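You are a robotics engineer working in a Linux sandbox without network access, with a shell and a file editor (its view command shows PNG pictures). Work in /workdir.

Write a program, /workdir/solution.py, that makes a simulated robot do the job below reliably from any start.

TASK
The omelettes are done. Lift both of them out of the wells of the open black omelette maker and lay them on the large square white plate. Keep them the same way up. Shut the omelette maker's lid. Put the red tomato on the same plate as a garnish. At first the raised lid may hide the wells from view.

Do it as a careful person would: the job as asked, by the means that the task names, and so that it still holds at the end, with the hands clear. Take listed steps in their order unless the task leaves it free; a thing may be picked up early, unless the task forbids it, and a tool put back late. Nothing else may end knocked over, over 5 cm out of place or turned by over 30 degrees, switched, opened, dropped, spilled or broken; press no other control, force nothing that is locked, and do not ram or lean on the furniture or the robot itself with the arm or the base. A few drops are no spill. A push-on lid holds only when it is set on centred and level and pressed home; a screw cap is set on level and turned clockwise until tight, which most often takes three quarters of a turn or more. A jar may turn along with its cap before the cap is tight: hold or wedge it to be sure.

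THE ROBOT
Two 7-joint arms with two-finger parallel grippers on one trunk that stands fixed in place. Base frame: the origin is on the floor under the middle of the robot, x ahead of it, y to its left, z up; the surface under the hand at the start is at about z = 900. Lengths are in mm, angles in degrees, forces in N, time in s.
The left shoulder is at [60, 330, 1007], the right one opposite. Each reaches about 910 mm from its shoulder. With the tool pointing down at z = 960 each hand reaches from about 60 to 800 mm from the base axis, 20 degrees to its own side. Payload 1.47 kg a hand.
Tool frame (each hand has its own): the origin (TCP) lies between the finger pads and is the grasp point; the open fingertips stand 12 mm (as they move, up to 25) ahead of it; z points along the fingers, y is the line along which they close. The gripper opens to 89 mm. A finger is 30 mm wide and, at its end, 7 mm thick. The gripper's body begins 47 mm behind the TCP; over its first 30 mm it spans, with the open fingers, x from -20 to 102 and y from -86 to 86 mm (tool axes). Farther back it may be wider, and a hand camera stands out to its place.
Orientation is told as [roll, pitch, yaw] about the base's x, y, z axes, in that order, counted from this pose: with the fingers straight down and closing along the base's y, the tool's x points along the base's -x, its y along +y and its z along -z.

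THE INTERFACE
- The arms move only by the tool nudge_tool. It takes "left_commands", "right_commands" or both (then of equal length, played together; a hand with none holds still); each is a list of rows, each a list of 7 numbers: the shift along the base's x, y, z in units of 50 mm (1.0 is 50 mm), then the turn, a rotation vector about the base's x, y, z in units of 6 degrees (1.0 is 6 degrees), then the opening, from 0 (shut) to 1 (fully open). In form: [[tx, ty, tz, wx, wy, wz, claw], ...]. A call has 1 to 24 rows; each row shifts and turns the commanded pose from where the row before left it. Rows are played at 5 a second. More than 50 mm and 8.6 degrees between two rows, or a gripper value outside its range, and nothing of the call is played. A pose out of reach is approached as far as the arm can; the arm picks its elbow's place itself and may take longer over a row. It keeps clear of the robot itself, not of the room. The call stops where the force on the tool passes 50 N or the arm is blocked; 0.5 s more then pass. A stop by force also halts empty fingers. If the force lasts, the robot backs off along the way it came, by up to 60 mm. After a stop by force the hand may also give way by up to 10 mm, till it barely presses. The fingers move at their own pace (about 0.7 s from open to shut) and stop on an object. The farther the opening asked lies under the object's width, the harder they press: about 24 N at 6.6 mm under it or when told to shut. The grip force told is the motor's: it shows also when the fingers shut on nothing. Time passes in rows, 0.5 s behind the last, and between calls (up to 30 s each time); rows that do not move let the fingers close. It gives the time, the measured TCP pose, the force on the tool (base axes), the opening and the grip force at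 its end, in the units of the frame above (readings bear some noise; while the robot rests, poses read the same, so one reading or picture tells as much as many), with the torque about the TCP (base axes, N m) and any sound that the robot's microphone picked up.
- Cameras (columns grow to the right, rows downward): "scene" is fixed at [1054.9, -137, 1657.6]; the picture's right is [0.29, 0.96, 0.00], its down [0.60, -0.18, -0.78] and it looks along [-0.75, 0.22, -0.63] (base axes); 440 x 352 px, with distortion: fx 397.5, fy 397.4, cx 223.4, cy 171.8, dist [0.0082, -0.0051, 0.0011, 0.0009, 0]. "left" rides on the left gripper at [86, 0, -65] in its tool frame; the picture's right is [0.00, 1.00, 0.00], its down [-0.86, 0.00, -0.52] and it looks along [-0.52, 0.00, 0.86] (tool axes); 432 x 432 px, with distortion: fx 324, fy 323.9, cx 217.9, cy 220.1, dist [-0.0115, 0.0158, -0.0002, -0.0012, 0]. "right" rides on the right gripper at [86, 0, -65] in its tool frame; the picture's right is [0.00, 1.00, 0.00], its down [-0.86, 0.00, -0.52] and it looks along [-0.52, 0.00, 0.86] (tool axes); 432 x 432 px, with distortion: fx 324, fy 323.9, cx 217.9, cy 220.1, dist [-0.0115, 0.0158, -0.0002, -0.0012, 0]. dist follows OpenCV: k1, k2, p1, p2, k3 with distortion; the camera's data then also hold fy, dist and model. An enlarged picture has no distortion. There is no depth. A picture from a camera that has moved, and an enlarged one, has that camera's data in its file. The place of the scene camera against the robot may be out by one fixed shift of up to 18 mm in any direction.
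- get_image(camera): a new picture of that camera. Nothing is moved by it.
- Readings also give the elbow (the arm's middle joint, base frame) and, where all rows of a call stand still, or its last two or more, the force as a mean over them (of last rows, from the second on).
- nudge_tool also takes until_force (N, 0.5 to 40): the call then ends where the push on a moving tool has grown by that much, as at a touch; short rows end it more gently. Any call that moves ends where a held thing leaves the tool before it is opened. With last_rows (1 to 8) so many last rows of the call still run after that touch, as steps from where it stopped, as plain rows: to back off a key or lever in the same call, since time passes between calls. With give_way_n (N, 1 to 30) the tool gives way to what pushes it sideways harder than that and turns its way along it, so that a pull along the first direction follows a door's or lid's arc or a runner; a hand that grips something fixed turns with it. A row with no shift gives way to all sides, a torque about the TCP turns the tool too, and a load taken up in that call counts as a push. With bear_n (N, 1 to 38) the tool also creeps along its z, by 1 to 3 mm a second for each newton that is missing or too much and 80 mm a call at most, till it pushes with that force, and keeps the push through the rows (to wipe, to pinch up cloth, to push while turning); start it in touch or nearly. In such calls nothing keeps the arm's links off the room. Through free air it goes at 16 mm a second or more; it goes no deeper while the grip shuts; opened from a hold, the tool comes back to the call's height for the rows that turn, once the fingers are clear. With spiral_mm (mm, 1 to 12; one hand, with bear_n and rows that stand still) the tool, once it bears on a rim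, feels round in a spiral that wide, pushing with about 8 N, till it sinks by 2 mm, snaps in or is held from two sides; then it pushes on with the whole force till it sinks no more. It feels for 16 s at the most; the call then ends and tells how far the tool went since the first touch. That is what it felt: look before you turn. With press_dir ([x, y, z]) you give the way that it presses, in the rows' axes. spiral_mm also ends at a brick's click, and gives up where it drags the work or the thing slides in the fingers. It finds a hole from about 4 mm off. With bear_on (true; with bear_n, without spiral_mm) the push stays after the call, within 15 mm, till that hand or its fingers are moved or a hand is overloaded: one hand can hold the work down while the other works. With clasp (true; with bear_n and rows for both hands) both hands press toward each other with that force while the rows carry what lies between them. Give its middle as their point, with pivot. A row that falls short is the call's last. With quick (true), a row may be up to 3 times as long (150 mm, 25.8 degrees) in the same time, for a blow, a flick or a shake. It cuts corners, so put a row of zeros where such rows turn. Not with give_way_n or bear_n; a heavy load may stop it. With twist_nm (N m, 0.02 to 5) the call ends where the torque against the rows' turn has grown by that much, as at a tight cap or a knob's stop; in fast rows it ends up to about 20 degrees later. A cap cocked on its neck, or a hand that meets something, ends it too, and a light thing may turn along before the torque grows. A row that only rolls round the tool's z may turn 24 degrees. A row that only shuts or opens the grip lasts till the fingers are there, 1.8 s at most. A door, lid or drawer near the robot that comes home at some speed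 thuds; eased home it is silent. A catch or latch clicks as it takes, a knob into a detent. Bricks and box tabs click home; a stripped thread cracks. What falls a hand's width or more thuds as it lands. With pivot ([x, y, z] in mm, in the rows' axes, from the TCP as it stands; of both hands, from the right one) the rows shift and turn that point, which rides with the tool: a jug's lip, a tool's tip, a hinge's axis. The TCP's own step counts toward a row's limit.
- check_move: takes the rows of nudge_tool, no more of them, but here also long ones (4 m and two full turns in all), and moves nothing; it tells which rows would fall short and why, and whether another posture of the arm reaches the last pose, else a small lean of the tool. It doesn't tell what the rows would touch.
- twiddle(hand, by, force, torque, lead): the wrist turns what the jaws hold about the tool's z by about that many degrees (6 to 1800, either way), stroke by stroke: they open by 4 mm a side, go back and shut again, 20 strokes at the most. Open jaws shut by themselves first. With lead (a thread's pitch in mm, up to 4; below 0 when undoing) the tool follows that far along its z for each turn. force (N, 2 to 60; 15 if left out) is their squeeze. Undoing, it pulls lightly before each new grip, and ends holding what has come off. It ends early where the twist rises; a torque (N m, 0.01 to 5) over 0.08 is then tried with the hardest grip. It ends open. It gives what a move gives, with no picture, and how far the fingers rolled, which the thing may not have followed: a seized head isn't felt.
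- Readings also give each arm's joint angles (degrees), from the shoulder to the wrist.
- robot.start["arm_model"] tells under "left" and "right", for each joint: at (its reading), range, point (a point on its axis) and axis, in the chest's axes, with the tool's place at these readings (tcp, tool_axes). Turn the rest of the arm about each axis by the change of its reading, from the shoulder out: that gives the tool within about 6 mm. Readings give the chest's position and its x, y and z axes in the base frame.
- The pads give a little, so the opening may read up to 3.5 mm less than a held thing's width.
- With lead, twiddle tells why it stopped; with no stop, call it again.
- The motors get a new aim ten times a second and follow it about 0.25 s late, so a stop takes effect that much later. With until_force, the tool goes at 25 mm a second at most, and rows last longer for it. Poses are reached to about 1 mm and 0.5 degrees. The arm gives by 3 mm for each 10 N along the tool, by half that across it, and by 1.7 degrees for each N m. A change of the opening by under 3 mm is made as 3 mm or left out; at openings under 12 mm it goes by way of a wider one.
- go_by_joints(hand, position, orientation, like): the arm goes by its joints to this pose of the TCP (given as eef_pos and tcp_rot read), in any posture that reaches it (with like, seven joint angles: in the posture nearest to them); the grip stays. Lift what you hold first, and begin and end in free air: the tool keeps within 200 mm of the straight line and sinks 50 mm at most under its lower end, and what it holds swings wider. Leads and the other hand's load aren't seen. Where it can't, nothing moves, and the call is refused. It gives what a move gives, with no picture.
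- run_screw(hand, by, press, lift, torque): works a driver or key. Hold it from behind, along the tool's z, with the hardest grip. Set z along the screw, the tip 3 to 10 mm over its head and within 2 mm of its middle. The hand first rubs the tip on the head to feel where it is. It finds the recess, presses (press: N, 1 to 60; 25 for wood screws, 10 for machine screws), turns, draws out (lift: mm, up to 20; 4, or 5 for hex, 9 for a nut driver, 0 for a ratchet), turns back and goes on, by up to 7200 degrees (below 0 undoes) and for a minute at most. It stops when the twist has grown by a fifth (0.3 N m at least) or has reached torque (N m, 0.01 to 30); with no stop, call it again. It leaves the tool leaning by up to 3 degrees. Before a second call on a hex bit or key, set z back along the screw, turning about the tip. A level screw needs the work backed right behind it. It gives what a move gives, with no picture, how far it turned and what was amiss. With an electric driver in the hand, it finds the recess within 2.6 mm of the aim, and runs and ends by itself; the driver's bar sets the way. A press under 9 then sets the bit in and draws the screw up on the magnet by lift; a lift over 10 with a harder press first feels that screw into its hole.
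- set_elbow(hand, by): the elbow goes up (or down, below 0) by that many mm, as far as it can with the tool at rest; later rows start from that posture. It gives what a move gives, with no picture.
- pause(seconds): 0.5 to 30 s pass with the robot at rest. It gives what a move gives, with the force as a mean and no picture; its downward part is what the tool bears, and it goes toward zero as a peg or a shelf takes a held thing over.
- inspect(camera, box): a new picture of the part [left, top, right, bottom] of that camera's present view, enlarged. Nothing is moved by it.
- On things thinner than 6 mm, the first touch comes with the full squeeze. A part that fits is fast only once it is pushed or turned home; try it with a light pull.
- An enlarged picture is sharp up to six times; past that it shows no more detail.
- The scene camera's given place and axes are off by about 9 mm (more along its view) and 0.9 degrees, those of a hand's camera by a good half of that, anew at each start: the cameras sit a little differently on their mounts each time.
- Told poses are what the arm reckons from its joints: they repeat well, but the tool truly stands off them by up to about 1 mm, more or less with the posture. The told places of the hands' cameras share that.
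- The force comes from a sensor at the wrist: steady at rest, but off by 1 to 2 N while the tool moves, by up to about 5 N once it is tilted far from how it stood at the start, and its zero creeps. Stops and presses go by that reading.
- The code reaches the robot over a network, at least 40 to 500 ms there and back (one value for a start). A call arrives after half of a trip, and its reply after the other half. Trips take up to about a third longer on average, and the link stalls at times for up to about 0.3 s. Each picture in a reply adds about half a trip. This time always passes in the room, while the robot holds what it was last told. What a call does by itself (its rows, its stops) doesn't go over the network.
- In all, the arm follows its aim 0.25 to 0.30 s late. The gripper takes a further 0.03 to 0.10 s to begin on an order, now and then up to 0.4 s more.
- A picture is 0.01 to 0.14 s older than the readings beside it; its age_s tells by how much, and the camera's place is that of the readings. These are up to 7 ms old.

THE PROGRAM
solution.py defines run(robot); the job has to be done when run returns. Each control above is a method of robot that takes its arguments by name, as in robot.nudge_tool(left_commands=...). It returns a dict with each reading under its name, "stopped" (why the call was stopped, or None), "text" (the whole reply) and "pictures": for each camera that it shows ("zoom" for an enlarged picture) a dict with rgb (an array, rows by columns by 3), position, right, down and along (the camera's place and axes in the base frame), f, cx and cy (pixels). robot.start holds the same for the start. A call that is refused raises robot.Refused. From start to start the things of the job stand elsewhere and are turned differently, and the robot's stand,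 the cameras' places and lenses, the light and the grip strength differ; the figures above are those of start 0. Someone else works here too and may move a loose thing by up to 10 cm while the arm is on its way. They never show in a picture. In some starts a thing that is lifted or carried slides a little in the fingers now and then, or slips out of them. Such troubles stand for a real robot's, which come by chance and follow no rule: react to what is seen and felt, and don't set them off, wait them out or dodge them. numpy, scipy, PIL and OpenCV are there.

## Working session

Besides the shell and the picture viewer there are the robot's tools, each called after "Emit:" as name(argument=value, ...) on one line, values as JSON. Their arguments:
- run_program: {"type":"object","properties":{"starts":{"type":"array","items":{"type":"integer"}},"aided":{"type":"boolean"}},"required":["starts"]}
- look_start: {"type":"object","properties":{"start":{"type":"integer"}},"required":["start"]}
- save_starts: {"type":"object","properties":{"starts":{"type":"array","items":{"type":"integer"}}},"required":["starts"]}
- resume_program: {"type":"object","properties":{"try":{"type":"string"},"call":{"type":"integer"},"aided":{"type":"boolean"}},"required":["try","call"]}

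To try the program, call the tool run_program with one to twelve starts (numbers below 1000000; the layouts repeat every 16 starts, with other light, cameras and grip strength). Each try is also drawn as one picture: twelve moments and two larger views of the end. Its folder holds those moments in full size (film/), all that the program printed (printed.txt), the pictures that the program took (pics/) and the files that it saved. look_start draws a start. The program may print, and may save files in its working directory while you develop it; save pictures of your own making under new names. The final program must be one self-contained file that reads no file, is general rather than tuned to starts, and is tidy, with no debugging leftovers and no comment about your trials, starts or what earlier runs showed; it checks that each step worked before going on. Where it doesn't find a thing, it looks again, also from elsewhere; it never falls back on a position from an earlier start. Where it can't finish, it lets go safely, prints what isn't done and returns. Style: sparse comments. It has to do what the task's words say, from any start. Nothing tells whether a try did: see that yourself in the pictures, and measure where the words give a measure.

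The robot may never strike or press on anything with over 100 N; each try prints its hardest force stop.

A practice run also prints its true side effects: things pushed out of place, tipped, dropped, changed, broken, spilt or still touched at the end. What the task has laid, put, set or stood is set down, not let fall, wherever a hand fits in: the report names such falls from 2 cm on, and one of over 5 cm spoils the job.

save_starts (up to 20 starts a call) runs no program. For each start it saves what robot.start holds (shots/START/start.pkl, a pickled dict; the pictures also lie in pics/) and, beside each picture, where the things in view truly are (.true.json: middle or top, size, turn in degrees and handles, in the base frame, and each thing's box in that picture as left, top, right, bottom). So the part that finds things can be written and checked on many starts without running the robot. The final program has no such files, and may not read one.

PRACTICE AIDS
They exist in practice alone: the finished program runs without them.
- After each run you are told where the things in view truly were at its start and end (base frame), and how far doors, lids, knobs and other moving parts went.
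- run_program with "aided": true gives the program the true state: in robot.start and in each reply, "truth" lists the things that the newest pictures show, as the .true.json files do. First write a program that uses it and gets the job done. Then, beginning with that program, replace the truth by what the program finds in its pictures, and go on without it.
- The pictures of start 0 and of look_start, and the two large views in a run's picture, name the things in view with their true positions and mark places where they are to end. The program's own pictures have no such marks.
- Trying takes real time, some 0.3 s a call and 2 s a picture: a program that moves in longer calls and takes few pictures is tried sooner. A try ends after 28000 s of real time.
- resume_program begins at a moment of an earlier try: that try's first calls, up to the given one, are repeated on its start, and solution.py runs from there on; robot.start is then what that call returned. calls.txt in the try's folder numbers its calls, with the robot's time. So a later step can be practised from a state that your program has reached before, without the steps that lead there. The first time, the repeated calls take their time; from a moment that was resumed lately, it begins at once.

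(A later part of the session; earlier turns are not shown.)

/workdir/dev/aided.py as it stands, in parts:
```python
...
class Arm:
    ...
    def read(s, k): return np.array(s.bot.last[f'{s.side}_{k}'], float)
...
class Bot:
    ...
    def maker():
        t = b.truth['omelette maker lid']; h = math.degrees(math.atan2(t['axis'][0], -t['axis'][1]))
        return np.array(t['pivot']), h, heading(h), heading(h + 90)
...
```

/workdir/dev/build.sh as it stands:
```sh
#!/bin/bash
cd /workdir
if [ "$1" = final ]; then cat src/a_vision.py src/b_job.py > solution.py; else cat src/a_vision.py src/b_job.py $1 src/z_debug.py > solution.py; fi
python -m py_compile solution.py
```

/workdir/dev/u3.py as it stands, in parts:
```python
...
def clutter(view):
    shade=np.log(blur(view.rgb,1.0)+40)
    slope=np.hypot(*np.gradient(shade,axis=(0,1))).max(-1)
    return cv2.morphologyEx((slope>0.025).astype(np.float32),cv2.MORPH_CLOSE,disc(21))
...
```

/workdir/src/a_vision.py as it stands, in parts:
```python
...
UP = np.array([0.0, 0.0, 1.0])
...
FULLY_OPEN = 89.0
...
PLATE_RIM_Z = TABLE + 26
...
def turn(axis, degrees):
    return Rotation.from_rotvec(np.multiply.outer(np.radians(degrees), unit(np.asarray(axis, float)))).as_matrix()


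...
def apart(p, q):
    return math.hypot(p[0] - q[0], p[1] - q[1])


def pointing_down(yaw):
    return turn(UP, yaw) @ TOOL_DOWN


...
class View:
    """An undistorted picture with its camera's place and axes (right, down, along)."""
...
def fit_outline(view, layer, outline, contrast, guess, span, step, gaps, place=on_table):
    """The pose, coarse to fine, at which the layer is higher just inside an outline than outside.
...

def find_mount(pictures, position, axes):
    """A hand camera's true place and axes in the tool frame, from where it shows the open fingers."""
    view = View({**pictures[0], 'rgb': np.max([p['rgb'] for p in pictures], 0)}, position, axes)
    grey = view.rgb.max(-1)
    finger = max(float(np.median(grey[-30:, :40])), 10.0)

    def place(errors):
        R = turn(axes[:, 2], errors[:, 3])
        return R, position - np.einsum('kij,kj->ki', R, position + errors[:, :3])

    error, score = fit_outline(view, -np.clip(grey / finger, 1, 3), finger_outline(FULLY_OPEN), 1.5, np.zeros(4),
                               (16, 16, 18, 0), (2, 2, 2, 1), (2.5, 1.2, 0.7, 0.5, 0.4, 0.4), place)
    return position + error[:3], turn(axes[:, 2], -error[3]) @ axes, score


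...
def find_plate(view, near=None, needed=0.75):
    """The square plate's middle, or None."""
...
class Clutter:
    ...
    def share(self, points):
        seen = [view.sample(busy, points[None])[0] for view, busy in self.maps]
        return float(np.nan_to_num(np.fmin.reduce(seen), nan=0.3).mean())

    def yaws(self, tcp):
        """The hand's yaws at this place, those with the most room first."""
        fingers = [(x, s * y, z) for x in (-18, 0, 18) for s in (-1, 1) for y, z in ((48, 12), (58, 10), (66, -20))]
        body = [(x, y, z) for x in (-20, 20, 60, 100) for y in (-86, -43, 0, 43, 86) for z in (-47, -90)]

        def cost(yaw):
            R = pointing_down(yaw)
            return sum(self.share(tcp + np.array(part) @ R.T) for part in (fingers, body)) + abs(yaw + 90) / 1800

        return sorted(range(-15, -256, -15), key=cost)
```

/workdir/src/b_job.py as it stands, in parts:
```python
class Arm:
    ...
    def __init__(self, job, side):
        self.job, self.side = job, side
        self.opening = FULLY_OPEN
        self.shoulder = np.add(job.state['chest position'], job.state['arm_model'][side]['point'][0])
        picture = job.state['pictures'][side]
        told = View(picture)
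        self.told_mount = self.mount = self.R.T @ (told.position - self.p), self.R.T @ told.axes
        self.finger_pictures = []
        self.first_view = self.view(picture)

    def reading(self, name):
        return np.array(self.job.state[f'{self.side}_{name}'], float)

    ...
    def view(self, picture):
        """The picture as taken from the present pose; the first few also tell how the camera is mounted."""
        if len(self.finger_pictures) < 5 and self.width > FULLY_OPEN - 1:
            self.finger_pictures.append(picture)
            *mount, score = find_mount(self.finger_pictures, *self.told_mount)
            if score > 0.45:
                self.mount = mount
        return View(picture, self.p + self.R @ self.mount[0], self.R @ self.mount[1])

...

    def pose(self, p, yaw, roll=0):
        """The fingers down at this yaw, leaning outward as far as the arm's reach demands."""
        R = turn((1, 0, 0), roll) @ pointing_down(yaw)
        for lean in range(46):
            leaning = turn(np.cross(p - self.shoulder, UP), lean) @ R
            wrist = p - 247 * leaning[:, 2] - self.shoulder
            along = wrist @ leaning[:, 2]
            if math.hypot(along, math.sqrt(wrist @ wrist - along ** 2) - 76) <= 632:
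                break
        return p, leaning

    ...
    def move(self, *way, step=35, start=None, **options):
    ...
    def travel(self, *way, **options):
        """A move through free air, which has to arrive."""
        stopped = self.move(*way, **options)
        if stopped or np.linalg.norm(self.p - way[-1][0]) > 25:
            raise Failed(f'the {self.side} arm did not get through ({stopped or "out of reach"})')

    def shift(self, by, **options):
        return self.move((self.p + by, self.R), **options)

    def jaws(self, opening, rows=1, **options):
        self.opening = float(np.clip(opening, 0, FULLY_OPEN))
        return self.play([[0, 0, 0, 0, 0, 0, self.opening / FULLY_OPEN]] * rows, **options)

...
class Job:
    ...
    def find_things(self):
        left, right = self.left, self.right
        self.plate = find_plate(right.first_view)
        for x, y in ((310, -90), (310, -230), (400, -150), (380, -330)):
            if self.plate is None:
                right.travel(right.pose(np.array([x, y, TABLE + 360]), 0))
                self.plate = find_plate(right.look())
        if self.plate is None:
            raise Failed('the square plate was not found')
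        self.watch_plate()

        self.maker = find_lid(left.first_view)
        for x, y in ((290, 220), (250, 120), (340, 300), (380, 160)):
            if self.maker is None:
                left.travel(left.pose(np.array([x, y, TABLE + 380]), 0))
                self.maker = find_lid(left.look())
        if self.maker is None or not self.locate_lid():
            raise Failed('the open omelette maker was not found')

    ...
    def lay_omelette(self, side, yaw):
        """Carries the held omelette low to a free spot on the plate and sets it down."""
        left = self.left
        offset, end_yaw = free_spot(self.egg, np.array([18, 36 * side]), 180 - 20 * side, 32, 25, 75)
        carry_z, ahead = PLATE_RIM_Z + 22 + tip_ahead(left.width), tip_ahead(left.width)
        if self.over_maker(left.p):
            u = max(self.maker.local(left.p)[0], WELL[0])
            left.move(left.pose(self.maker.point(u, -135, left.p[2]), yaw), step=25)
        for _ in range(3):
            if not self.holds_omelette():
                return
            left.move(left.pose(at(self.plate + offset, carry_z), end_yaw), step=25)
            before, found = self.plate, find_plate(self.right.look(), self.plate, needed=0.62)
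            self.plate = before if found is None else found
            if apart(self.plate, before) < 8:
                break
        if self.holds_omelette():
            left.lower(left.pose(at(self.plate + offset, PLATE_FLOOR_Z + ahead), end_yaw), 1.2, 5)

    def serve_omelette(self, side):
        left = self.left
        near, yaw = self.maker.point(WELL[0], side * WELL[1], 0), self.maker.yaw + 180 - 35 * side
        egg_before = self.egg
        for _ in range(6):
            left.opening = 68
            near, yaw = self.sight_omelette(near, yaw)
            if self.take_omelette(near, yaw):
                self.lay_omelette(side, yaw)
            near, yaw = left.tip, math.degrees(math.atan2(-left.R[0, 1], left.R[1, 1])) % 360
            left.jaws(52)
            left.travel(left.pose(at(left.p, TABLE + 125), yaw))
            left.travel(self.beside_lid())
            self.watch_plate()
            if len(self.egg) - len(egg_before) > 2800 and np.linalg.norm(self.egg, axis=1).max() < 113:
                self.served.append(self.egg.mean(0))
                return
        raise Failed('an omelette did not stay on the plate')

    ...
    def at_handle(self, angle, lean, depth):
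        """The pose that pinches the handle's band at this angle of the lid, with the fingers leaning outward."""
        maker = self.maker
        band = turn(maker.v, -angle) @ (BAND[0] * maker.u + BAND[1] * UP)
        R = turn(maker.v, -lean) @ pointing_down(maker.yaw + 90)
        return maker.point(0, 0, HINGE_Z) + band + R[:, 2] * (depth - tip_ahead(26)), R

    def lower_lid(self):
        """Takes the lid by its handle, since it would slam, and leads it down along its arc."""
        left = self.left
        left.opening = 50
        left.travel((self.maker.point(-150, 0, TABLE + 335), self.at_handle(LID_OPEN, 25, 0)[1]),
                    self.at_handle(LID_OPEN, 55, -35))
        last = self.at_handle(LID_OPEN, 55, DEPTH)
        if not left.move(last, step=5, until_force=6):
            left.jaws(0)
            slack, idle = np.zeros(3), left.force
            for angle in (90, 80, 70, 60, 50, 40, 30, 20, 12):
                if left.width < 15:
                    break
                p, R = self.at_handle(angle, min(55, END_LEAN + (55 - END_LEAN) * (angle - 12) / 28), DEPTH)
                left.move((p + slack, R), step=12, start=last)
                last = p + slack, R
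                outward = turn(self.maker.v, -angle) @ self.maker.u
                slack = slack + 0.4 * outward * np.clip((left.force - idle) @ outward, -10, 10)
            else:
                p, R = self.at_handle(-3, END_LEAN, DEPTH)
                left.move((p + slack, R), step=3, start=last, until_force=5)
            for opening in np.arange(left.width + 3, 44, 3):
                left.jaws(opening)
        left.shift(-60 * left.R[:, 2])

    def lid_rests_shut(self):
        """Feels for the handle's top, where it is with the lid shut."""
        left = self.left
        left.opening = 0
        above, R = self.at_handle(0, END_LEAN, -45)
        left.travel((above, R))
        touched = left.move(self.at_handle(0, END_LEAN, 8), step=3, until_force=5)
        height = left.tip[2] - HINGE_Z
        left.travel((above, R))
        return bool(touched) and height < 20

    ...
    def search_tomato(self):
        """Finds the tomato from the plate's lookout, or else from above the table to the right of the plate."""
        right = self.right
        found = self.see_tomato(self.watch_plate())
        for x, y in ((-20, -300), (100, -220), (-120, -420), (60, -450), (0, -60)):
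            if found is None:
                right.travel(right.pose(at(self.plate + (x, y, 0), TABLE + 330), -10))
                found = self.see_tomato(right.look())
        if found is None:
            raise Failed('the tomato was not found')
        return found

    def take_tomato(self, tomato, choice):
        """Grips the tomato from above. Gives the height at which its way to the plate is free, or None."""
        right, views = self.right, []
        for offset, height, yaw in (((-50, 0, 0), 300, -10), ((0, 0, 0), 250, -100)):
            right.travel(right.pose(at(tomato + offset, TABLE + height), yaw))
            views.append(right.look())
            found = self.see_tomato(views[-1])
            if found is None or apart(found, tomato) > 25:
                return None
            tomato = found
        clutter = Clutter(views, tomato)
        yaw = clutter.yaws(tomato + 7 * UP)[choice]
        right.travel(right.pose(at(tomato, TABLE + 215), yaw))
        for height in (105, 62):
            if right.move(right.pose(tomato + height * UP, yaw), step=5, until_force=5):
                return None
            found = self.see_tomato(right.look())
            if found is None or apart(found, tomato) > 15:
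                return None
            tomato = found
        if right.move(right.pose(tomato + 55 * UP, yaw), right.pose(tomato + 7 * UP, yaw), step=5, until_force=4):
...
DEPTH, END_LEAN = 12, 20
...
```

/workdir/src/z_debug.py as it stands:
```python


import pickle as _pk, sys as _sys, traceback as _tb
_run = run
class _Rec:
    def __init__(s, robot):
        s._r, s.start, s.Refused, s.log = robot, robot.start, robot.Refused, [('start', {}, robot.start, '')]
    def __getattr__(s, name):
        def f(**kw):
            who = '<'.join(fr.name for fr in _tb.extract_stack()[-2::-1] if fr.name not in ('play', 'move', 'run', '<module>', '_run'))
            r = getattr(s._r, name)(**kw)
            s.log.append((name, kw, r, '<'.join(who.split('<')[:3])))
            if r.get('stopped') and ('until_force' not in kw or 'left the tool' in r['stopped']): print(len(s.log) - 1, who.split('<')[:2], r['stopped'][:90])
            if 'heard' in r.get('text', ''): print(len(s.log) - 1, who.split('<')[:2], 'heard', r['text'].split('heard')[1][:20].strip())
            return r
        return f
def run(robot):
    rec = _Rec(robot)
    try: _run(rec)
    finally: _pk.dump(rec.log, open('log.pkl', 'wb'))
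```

View /workdir/dev/v.png

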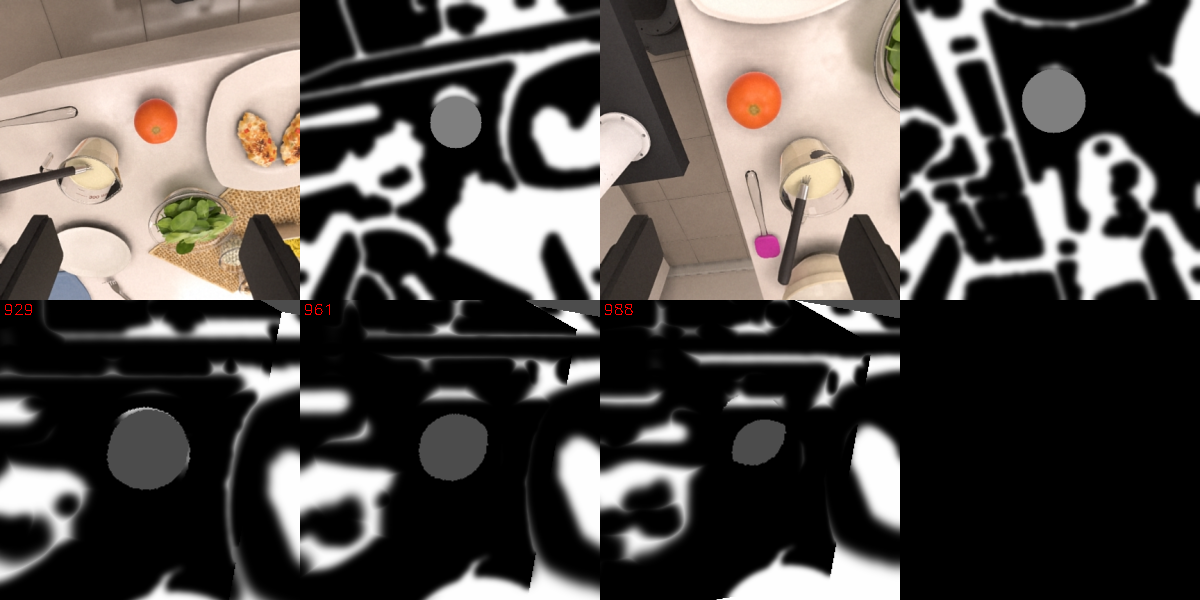

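```bash
cd /workdir; python - <<'EOF'
def sub(path,pairs):
    s=open(path).read()
    for a,b in pairs:
        assert s.count(a)==1,(s.count(a),a)
        s=s.replace(a,b)
    open(path,'w').write(s)
open('dev/sub.py','w').write('''def sub(path,pairs):
    s=open(path).read()
    for a,b in pairs:
        assert s.count(a)==1,(s.count(a),a)
        s=s.replace(a,b)
    open(path,'w').write(s)
''')
sub('src/a_vision.py',[
('''def find_mount(pictures, position, axes):
    """A hand camera's true place and axes in the tool frame, from where it shows the open fingers."""
    view = View({**pictures[0], 'rgb': np.max([p['rgb'] for p in pictures], 0)}, position, axes)
    grey = view.rgb.max(-1)
    finger = max(float(np.median(grey[-30:, :40])), 10.0)
''','''def against_fingers(view):
    """Brightness as a multiple of the open fingers' own, one of which fills the picture's lower corner."""
    grey = view.rgb.max(-1)
    return np.clip(grey / max(float(np.median(grey[-30:, :40])), 10.0), 1, 3)


def find_mount(view, backdrop):
    """A hand camera's true place and axes in the tool frame, from where the fingers cover the backdrop; or None."""
    position, axes = view.position, view.axes
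'''),
('''fit_outline(view, -np.clip(grey / finger, 1, 3), finger_outline''','''fit_outline(view, -backdrop, finger_outline'''),
('''    return position + error[:3], turn(axes[:, 2], -error[3]) @ axes, score''','''    return (position + error[:3], turn(axes[:, 2], -error[3]) @ axes) if score > 0.3 else None'''),
('''    def yaws(self, tcp):
        """The hand's yaws at this place, those with the most room first."""''','''    def crowding(self, tcp, yaw, plate):
        """How much is in the way of the open hand, with the fingers down at this place and yaw."""'''),
('''
        def cost(yaw):
            R = pointing_down(yaw)
            return sum(self.share(tcp + np.array(part) @ R.T) for part in (fingers, body)) + abs(yaw + 90) / 1800

        return sorted(range(-15, -256, -15), key=cost)
''','''        fingers, body = (tcp + np.array(part) @ pointing_down(yaw).T for part in (fingers, body))
        on_rim = np.mean([p[2] < PLATE_RIM_Z + 8 and apart(p, plate) < 140 for p in fingers])
        return self.share(fingers) + self.share(body) + on_rim
'''),
])
sub('src/b_job.py',[
('''        self.job, self.side = job, side
''','''        self.job, self.side, self.sign = job, side, 1 if side == 'left' else -1
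'''),
("        self.finger_pictures = []\n","        self.backdrop = 1.0\n"),
('''; the first few also tell how the camera is mounted."""
        if len(self.finger_pictures) < 5 and self.width > FULLY_OPEN - 1:
            self.finger_pictures.append(picture)
            *mount, score = find_mount(self.finger_pictures, *self.told_mount)
            if score > 0.45:
                self.mount = mount
''','''. With the jaws open it also tells how the camera sits."""
        if self.width > FULLY_OPEN - 1:
            own = View(picture, *self.told_mount)
            self.backdrop = np.maximum(self.backdrop, against_fingers(own))
            self.mount = find_mount(own, self.backdrop) or self.mount
'''),
('''    def pose(self, p, yaw, roll=0):
        """The fingers down at this yaw, leaning outward as far as the arm's reach demands."""
''','''    def wrist_room(self, p, yaw):
        """How far this yaw is from the end of the wrist's turn, where the camera faces the shoulder."""
        x, y, _ = p - self.shoulder
        return (self.sign * (yaw - math.degrees(math.atan2(y, x))) + 60) % 360 - 60

    def unwind(self):
        if self.reading('joint angles')[6] > 60:
            self.travel(*[(self.p, turn(UP, -self.sign * angle) @ self.R) for angle in (90, 180, 270)])

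    def pose(self, p, yaw, roll=0):
        """The fingers down at this yaw, as far as the wrist's turn and the arm's reach allow."""
        yaw += self.sign * max(-5 - self.wrist_room(p, yaw), 0)
'''),
('''        self.plate = find_plate(right.first_view)
''','''        left.unwind()
        right.unwind()
        self.plate = find_plate(right.first_view)
'''),
("32, 25, 75)","32, 21, 75)"),
('''            left.jaws(52)
''','''            left.jaws(left.width + 12)
            left.opening = 52
            left.shift(7 * UP)
'''),
("(90, 80, 70, 60, 50, 40, 30, 20, 12):","(90, 80, 70, 60, 50, 40, 30, 20, 12, 7):"),
("min(55, END_LEAN + (55 - END_LEAN) * (angle - 12) / 28)","np.interp(angle, (12, 40), (END_LEAN, 55))"),
('''                p, R = self.at_handle(-3, END_LEAN, DEPTH)
                left.move((p + slack, R), step=3, start=last, until_force=5)
''','''                left.jaws(0, 8, bear_n=4, press_dir=(turn(self.maker.v, -4) @ -UP).tolist())
'''),
("height < 20","height < 22"),
('''        yaw = clutter.yaws(tomato + 7 * UP)[choice]
''','''        yaws = [yaw for yaw in range(-15, -256, -15) if right.wrist_room(tomato, yaw) > 20]
        yaw = sorted(yaws, key=lambda a: clutter.crowding(tomato + 7 * UP, a, self.plate) + abs(a + 90) / 1200)[choice]
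'''),
("((-50, 0, 0), 300, -10)","((-50, 0, 0), 300, -25)"),
("TABLE + 330), -10))","TABLE + 330), -25))"),
])
EOF
dev/build.sh
```

```text
(no output)
```

Emit:
run_program(starts=[43,38,40,41,42,44])

```text
start 43: the program ran to its end; ended at 250 s after 114 calls; force stops 0; side effects: none; picture: runs/019_start43/film.png
truly, at the start (base frame, mm): omelette middle [525.0, 162.0, 948.0]; square dinner plate middle [396.0, -34.0, 915.0], turned 89.0 degrees; omelette middle [548.0, 262.0, 948.0]; omelette maker lid middle [439.0, 233.0, 1038.0], turned to 99.0 degrees (shut 0.0, open 99.0); tomato middle [518.0, -374.0, 934.0]; omelette maker switch middle [419.0, 238.0, 1032.0], turned to -11.0 degrees (shut -11.0, open 11.0); small whisk middle [377.0, -379.0, 982.0], turned 91.0 degrees; measuring jug middle [396.0, -365.0, 941.0], turned -112.0 degrees; spinach leaf middle [521.0, -215.0, 984.0], turned 131.0 degrees; spinach leaf middle [496.0, -177.0, 979.0], turned -167.0 degrees; spinach leaf middle [504.0, -203.0, 968.0], turned -20.0 degrees; spinach leaf middle [532.0, -244.0, 970.0], turned 97.0 degrees; spinach leaf middle [539.0, -227.0, 977.0], turned 142.0 degrees; spinach leaf middle [509.0, -184.0, 975.0], turned -8.0 degrees; spinach leaf middle [516.0, -230.0, 958.0], turned 164.0 degrees; spinach leaf middle [555.0, -231.0, 984.0], turned 132.0 degrees
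truly, at the end (base frame, mm): omelette middle [411.0, -70.0, 919.0]; square dinner plate middle [396.0, -34.0, 915.0], turned 89.0 degrees; omelette middle [412.0, 2.0, 919.0]; omelette maker lid middle [555.0, 209.0, 970.0], turned to -0.0 degrees (shut 0.0, open 99.0); tomato middle [347.0, -39.0, 942.0]; omelette maker switch middle [553.0, 209.0, 991.0], turned to -11.0 degrees (shut -11.0, open 11.0); parsley bunch middle [516.0, 443.0, 962.0], turned 90.0 degrees; small whisk middle [377.0, -379.0, 982.0], turned 91.0 degrees; leaf-shaped mat middle [495.0, 408.0, 901.0], its own corners [[711.0, 250.0, 902.0], [646.0, 491.0, 901.0], [405.0, 595.0, 901.0], [374.0, 243.0, 901.0]], 100% lying open; omelette maker cord middle [423.0, 527.0, 917.0]; measuring jug middle [396.0, -365.0, 941.0], turned -112.0 degrees; omelette maker middle [572.0, 205.0, 932.0], turned 78.0 degrees; spinach leaf middle [496.0, -177.0, 979.0], turned -167.0 degrees; spinach leaf middle [521.0, -215.0, 984.0], turned 131.0 degrees; spinach leaf middle [504.0, -203.0, 968.0], turned -20.0 degrees; spinach leaf middle [509.0, -184.0, 975.0], turned -8.0 degrees
truly, parts that move: omelette maker lid turns from 0 (shut) to 99 (open) degrees: 99 at the start, -0 to 99 on the way, -0 at the end; omelette maker switch turns from -11 (shut) to 11 (open) degrees: -11 at the start, -11 to -11 on the way, -11 at the end
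77 ['jaws', 'lower_lid'] heard : thud
Both omelettes and the tomato are on the plate, and the lid is shut.

start 38: the program ran to its end; ended at 183 s after 111 calls; force stops 0; side effects: none; picture: runs/019_start38/film.png
truly, at the start (base frame, mm): omelette middle [625.0, 162.0, 948.0]; square dinner plate middle [496.0, -34.0, 915.0], turned 89.0 degrees; omelette middle [648.0, 262.0, 948.0]; omelette maker lid middle [539.0, 234.0, 1038.0], turned to 99.0 degrees (shut 0.0, open 99.0); tomato middle [401.0, -214.0, 934.0]; omelette maker switch middle [519.0, 238.0, 1032.0], turned to -11.0 degrees (shut -11.0, open 11.0); spinach leaf middle [596.0, -177.0, 979.0], turned -167.0 degrees; spinach leaf middle [609.0, -184.0, 975.0], turned -8.0 degrees; spinach leaf middle [604.0, -203.0, 968.0], turned -20.0 degrees; spinach leaf middle [614.0, -185.0, 970.0], turned -38.0 degrees; spinach leaf middle [603.0, -179.0, 954.0], turned 68.0 degrees; spinach leaf middle [621.0, -215.0, 984.0], turned 131.0 degrees; small whisk middle [477.0, -379.0, 982.0], turned 91.0 degrees; spinach leaf middle [645.0, -179.0, 988.0], turned -95.0 degrees; spinach leaf middle [628.0, -153.0, 958.0], turned -119.0 degrees
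truly, at the end (base frame, mm): omelette middle [512.0, -73.0, 919.0]; square dinner plate middle [496.0, -34.0, 915.0], turned 89.0 degrees; omelette middle [512.0, -2.0, 919.0]; omelette maker lid middle [654.0, 210.0, 970.0], turned to -0.0 degrees (shut 0.0, open 99.0); tomato middle [449.0, -41.0, 942.0]; omelette maker switch middle [652.0, 210.0, 991.0], turned to -11.0 degrees (shut -11.0, open 11.0); small whisk middle [477.0, -379.0, 982.0], turned 91.0 degrees; parsley bunch middle [615.0, 443.0, 962.0], turned 90.0 degrees; leaf-shaped mat middle [595.0, 408.0, 901.0], its own corners [[811.0, 250.0, 902.0], [746.0, 491.0, 901.0], [505.0, 595.0, 901.0], [474.0, 243.0, 901.0]], 100% lying open; omelette maker cord middle [522.0, 527.0, 917.0]; measuring jug middle [497.0, -365.0, 941.0], turned -112.0 degrees; omelette maker middle [671.0, 206.0, 932.0], turned 78.0 degrees; spinach leaf middle [596.0, -177.0, 979.0], turned -167.0 degrees; spinach leaf middle [621.0, -215.0, 984.0], turned 131.0 degrees; spinach leaf middle [604.0, -203.0, 968.0], turned -20.0 degrees; spinach leaf middle [609.0, -184.0, 975.0], turned -8.0 degrees
truly, parts that move: omelette maker lid turns from 0 (shut) to 99 (open) degrees: 99 at the start, -0 to 99 on the way, -0 at the end; omelette maker switch turns from -11 (shut) to 11 (open) degrees: -11 at the start, -11 to -11 on the way, -11 at the end
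75 ['jaws', 'lower_lid'] heard : thud
Both omelettes and the tomato are on the plate, and the lid is shut.

start 40: the program ran to its end; ended at 215 s after 111 calls; force stops 0; side effects: none; picture: runs/019_start40/film.png
truly, at the start (base frame, mm): omelette middle [575.0, 112.0, 948.0]; square dinner plate middle [450.0, -86.0, 915.0], turned 87.0 degrees; omelette middle [598.0, 212.0, 948.0]; omelette maker lid middle [489.0, 184.0, 1038.0], turned to 99.0 degrees (shut 0.0, open 99.0); tomato middle [363.0, -259.0, 934.0]; omelette maker switch middle [469.0, 188.0, 1032.0], turned to -11.0 degrees (shut -11.0, open 11.0); spinach leaf middle [546.0, -227.0, 979.0], turned -167.0 degrees; spinach leaf middle [559.0, -234.0, 975.0], turned -8.0 degrees; spinach leaf middle [564.0, -235.0, 970.0], turned -38.0 degrees; spinach leaf middle [553.0, -229.0, 954.0], turned 68.0 degrees; spinach leaf middle [554.0, -253.0, 968.0], turned -20.0 degrees; spinach leaf middle [571.0, -265.0, 984.0], turned 131.0 degrees; spinach leaf middle [595.0, -229.0, 988.0], turned -95.0 degrees; spinach leaf middle [578.0, -203.0, 958.0], turned -119.0 degrees; spinach leaf middle [588.0, -239.0, 978.0], turned -87.0 degrees; spinach leaf middle [599.0, -209.0, 971.0], turned 100.0 degrees
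truly, at the end (base frame, mm): omelette middle [465.0, -120.0, 919.0]; square dinner plate middle [451.0, -85.0, 915.0], turned 87.0 degrees; omelette middle [466.0, -46.0, 920.0]; omelette maker lid middle [603.0, 161.0, 970.0], turned to -0.0 degrees (shut 0.0, open 99.0); tomato middle [403.0, -90.0, 942.0]; omelette maker switch middle [601.0, 162.0, 991.0], turned to -11.0 degrees (shut -11.0, open 11.0); small whisk middle [427.0, -429.0, 982.0], turned 91.0 degrees; parsley bunch middle [565.0, 393.0, 962.0], turned 90.0 degrees; leaf-shaped mat middle [545.0, 358.0, 901.0], its own corners [[761.0, 200.0, 902.0], [696.0, 441.0, 901.0], [455.0, 545.0, 901.0], [424.0, 193.0, 901.0]], 100% lying open; measuring jug middle [447.0, -415.0, 941.0], turned -112.0 degrees; omelette maker cord middle [471.0, 478.0, 917.0]; omelette maker middle [620.0, 158.0, 932.0], turned 78.0 degrees; spinach leaf middle [546.0, -227.0, 979.0], turned -167.0 degrees; spinach leaf middle [571.0, -265.0, 984.0], turned 131.0 degrees; spinach leaf middle [554.0, -253.0, 968.0], turned -20.0 degrees; spinach leaf middle [559.0, -234.0, 975.0], turned -8.0 degrees
truly, parts that move: omelette maker lid turns from 0 (shut) to 99 (open) degrees: 99 at the start, -0 to 99 on the way, -0 at the end; omelette maker switch turns from -11 (shut) to 11 (open) degrees: -11 at the start, -11 to -11 on the way, -11 at the end
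76 ['jaws', 'lower_lid'] heard : thud
Both omelettes and the tomato are on the plate, and the lid is shut.

start 41: the program ran to its end; ended at 199 s after 109 calls; force stops 0; side effects: none; picture: runs/019_start41/film.png
truly, at the start (base frame, mm): omelette middle [575.0, 112.0, 948.0]; square dinner plate middle [446.0, -84.0, 915.0], turned 89.0 degrees; omelette middle [598.0, 212.0, 948.0]; omelette maker lid middle [489.0, 184.0, 1038.0], turned to 99.0 degrees (shut 0.0, open 99.0); tomato middle [353.0, -263.0, 934.0]; omelette maker switch middle [469.0, 188.0, 1032.0], turned to -11.0 degrees (shut -11.0, open 11.0); spinach leaf middle [546.0, -227.0, 979.0], turned -167.0 degrees; spinach leaf middle [559.0, -234.0, 975.0], turned -8.0 degrees; spinach leaf middle [564.0, -235.0, 970.0], turned -38.0 degrees; spinach leaf middle [553.0, -229.0, 954.0], turned 68.0 degrees; spinach leaf middle [554.0, -253.0, 968.0], turned -20.0 degrees; spinach leaf middle [571.0, -265.0, 984.0], turned 131.0 degrees; spinach leaf middle [595.0, -229.0, 988.0], turned -95.0 degrees; spinach leaf middle [578.0, -203.0, 958.0], turned -119.0 degrees; spinach leaf middle [588.0, -239.0, 978.0], turned -87.0 degrees; spinach leaf middle [599.0, -209.0, 971.0], turned 100.0 degrees
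truly, at the end (base frame, mm): omelette middle [458.0, -117.0, 918.0]; square dinner plate middle [446.0, -83.0, 915.0], turned 89.0 degrees; omelette middle [460.0, -42.0, 920.0]; omelette maker lid middle [603.0, 161.0, 970.0], turned to -0.0 degrees (shut 0.0, open 99.0); tomato middle [398.0, -78.0, 942.0]; omelette maker switch middle [601.0, 161.0, 991.0], turned to -11.0 degrees (shut -11.0, open 11.0); parsley bunch middle [565.0, 393.0, 962.0], turned 90.0 degrees; small whisk middle [427.0, -429.0, 982.0], turned 91.0 degrees; leaf-shaped mat middle [545.0, 358.0, 901.0], its own corners [[761.0, 200.0, 902.0], [696.0, 441.0, 901.0], [455.0, 545.0, 901.0], [425.0, 193.0, 901.0]], 100% lying open; omelette maker cord middle [471.0, 478.0, 917.0]; omelette maker middle [620.0, 157.0, 932.0], turned 78.0 degrees; measuring jug middle [447.0, -415.0, 941.0], turned -112.0 degrees; spinach leaf middle [546.0, -227.0, 979.0], turned -167.0 degrees; spinach leaf middle [571.0, -265.0, 984.0], turned 131.0 degrees; spinach leaf middle [554.0, -253.0, 968.0], turned -20.0 degrees; spinach leaf middle [559.0, -234.0, 975.0], turned -8.0 degrees
truly, parts that move: omelette maker lid turns from 0 (shut) to 99 (open) degrees: 99 at the start, -0 to 99 on the way, -0 at the end; omelette maker switch turns from -11 (shut) to 11 (open) degrees: -11 at the start, -11 to -11 on the way, -11 at the end
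73 ['jaws', 'lower_lid'] heard : thud
Both omelettes and the tomato are on the plate, and the lid is shut.

start 42: the program ran to its end; ended at 187 s after 109 calls; force stops 0; side effects: none; picture: runs/019_start42/film.png
truly, at the start (base frame, mm): omelette middle [625.0, 112.0, 948.0]; square dinner plate middle [496.0, -84.0, 915.0], turned 90.0 degrees; omelette middle [648.0, 212.0, 948.0]; omelette maker lid middle [539.0, 184.0, 1038.0], turned to 99.0 degrees (shut 0.0, open 99.0); tomato middle [449.0, -275.0, 934.0]; omelette maker switch middle [519.0, 188.0, 1032.0], turned to -11.0 degrees (shut -11.0, open 11.0); omelette maker middle [670.0, 154.0, 933.0], turned 77.0 degrees
truly, at the end (base frame, mm): omelette middle [506.0, -127.0, 919.0]; square dinner plate middle [496.0, -84.0, 915.0], turned 90.0 degrees; omelette middle [510.0, -53.0, 919.0]; omelette maker lid middle [654.0, 159.0, 970.0], turned to -0.0 degrees (shut 0.0, open 99.0); tomato middle [446.0, -94.0, 942.0]; omelette maker switch middle [652.0, 159.0, 991.0], turned to -11.0 degrees (shut -11.0, open 11.0); small whisk middle [477.0, -429.0, 982.0], turned 91.0 degrees; parsley bunch middle [615.0, 393.0, 962.0], turned 90.0 degrees; leaf-shaped mat middle [595.0, 358.0, 901.0], its own corners [[811.0, 200.0, 902.0], [746.0, 441.0, 901.0], [505.0, 545.0, 901.0], [474.0, 193.0, 901.0]], 100% lying open; omelette maker cord middle [522.0, 477.0, 917.0]; measuring jug middle [497.0, -415.0, 941.0], turned -112.0 degrees; omelette maker middle [671.0, 155.0, 932.0], turned 78.0 degrees; spinach leaf middle [596.0, -227.0, 979.0], turned -167.0 degrees; spinach leaf middle [621.0, -265.0, 984.0], turned 131.0 degrees; spinach leaf middle [604.0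, -253.0, 968.0], turned -20.0 degrees; spinach leaf middle [609.0, -234.0, 975.0], turned -8.0 degrees
truly, parts that move: omelette maker lid turns from 0 (shut) to 99 (open) degrees: 99 at the start, -0 to 99 on the way, -0 at the end; omelette maker switch turns from -11 (shut) to 11 (open) degrees: -11 at the start, -11 to -11 on the way, -11 at the end
22 ['jaws', 'take_omelette'] stopped in row 1 (left hand): the held thing left the tool; the commanded pose is now the 
73 ['jaws', 'lower_lid'] heard : thud
Both omelettes and the tomato are on the plate, and the lid is shut.

start 44: the program ran to its end; ended at 186 s after 109 calls; force stops 0; side effects: none; picture: runs/019_start44/film.png
truly, at the start (base frame, mm): omelette middle [575.0, 162.0, 948.0]; square dinner plate middle [445.0, -34.0, 915.0], turned 89.0 degrees; omelette middle [598.0, 262.0, 948.0]; omelette maker lid middle [489.0, 234.0, 1038.0], turned to 99.0 degrees (shut 0.0, open 99.0); tomato middle [359.0, -222.0, 934.0]; omelette maker switch middle [469.0, 238.0, 1032.0], turned to -11.0 degrees (shut -11.0, open 11.0); spinach leaf middle [546.0, -177.0, 979.0], turned -167.0 degrees; spinach leaf middle [559.0, -184.0, 975.0], turned -8.0 degrees; spinach leaf middle [564.0, -185.0, 970.0], turned -38.0 degrees; spinach leaf middle [554.0, -203.0, 968.0], turned -20.0 degrees; spinach leaf middle [553.0, -179.0, 954.0], turned 68.0 degrees; spinach leaf middle [571.0, -215.0, 984.0], turned 131.0 degrees; spinach leaf middle [595.0, -179.0, 988.0], turned -95.0 degrees; spinach leaf middle [578.0, -153.0, 958.0], turned -119.0 degrees; spinach leaf middle [588.0, -189.0, 978.0], turned -87.0 degrees; spinach leaf middle [599.0, -159.0, 971.0], turned 100.0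 degrees
truly, at the end (base frame, mm): omelette middle [458.0, -76.0, 919.0]; square dinner plate middle [446.0, -34.0, 915.0], turned 89.0 degrees; omelette middle [458.0, 0.0, 919.0]; omelette maker lid middle [603.0, 210.0, 970.0], turned to -0.0 degrees (shut 0.0, open 99.0); tomato middle [398.0, -49.0, 942.0]; omelette maker switch middle [601.0, 211.0, 991.0], turned to -11.0 degrees (shut -11.0, open 11.0); small whisk middle [427.0, -379.0, 982.0], turned 91.0 degrees; parsley bunch middle [565.0, 443.0, 962.0], turned 90.0 degrees; omelette maker cord middle [471.0, 528.0, 917.0]; leaf-shaped mat middle [545.0, 408.0, 901.0], its own corners [[761.0, 250.0, 902.0], [696.0, 491.0, 901.0], [455.0, 595.0, 901.0], [424.0, 243.0, 901.0]], 100% lying open; measuring jug middle [447.0, -365.0, 941.0], turned -112.0 degrees; omelette maker middle [620.0, 206.0, 932.0], turned 78.0 degrees; spinach leaf middle [546.0, -177.0, 979.0], turned -167.0 degrees; spinach leaf middle [571.0, -215.0, 984.0], turned 131.0 degrees; spinach leaf middle [554.0, -203.0, 968.0], turned -20.0 degrees; spinach leaf middle [559.0, -184.0, 975.0], turned -8.0 degrees
truly, parts that move: omelette maker lid turns from 0 (shut) to 99 (open) degrees: 99 at the start, -0 to 99 on the way, -0 at the end; omelette maker switch turns from -11 (shut) to 11 (open) degrees: -11 at the start, -11 to -11 on the way, -11 at the end
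74 ['jaws', 'lower_lid'] heard : thud
Both omelettes and the tomato are on the plate, and the lid is shut.
```

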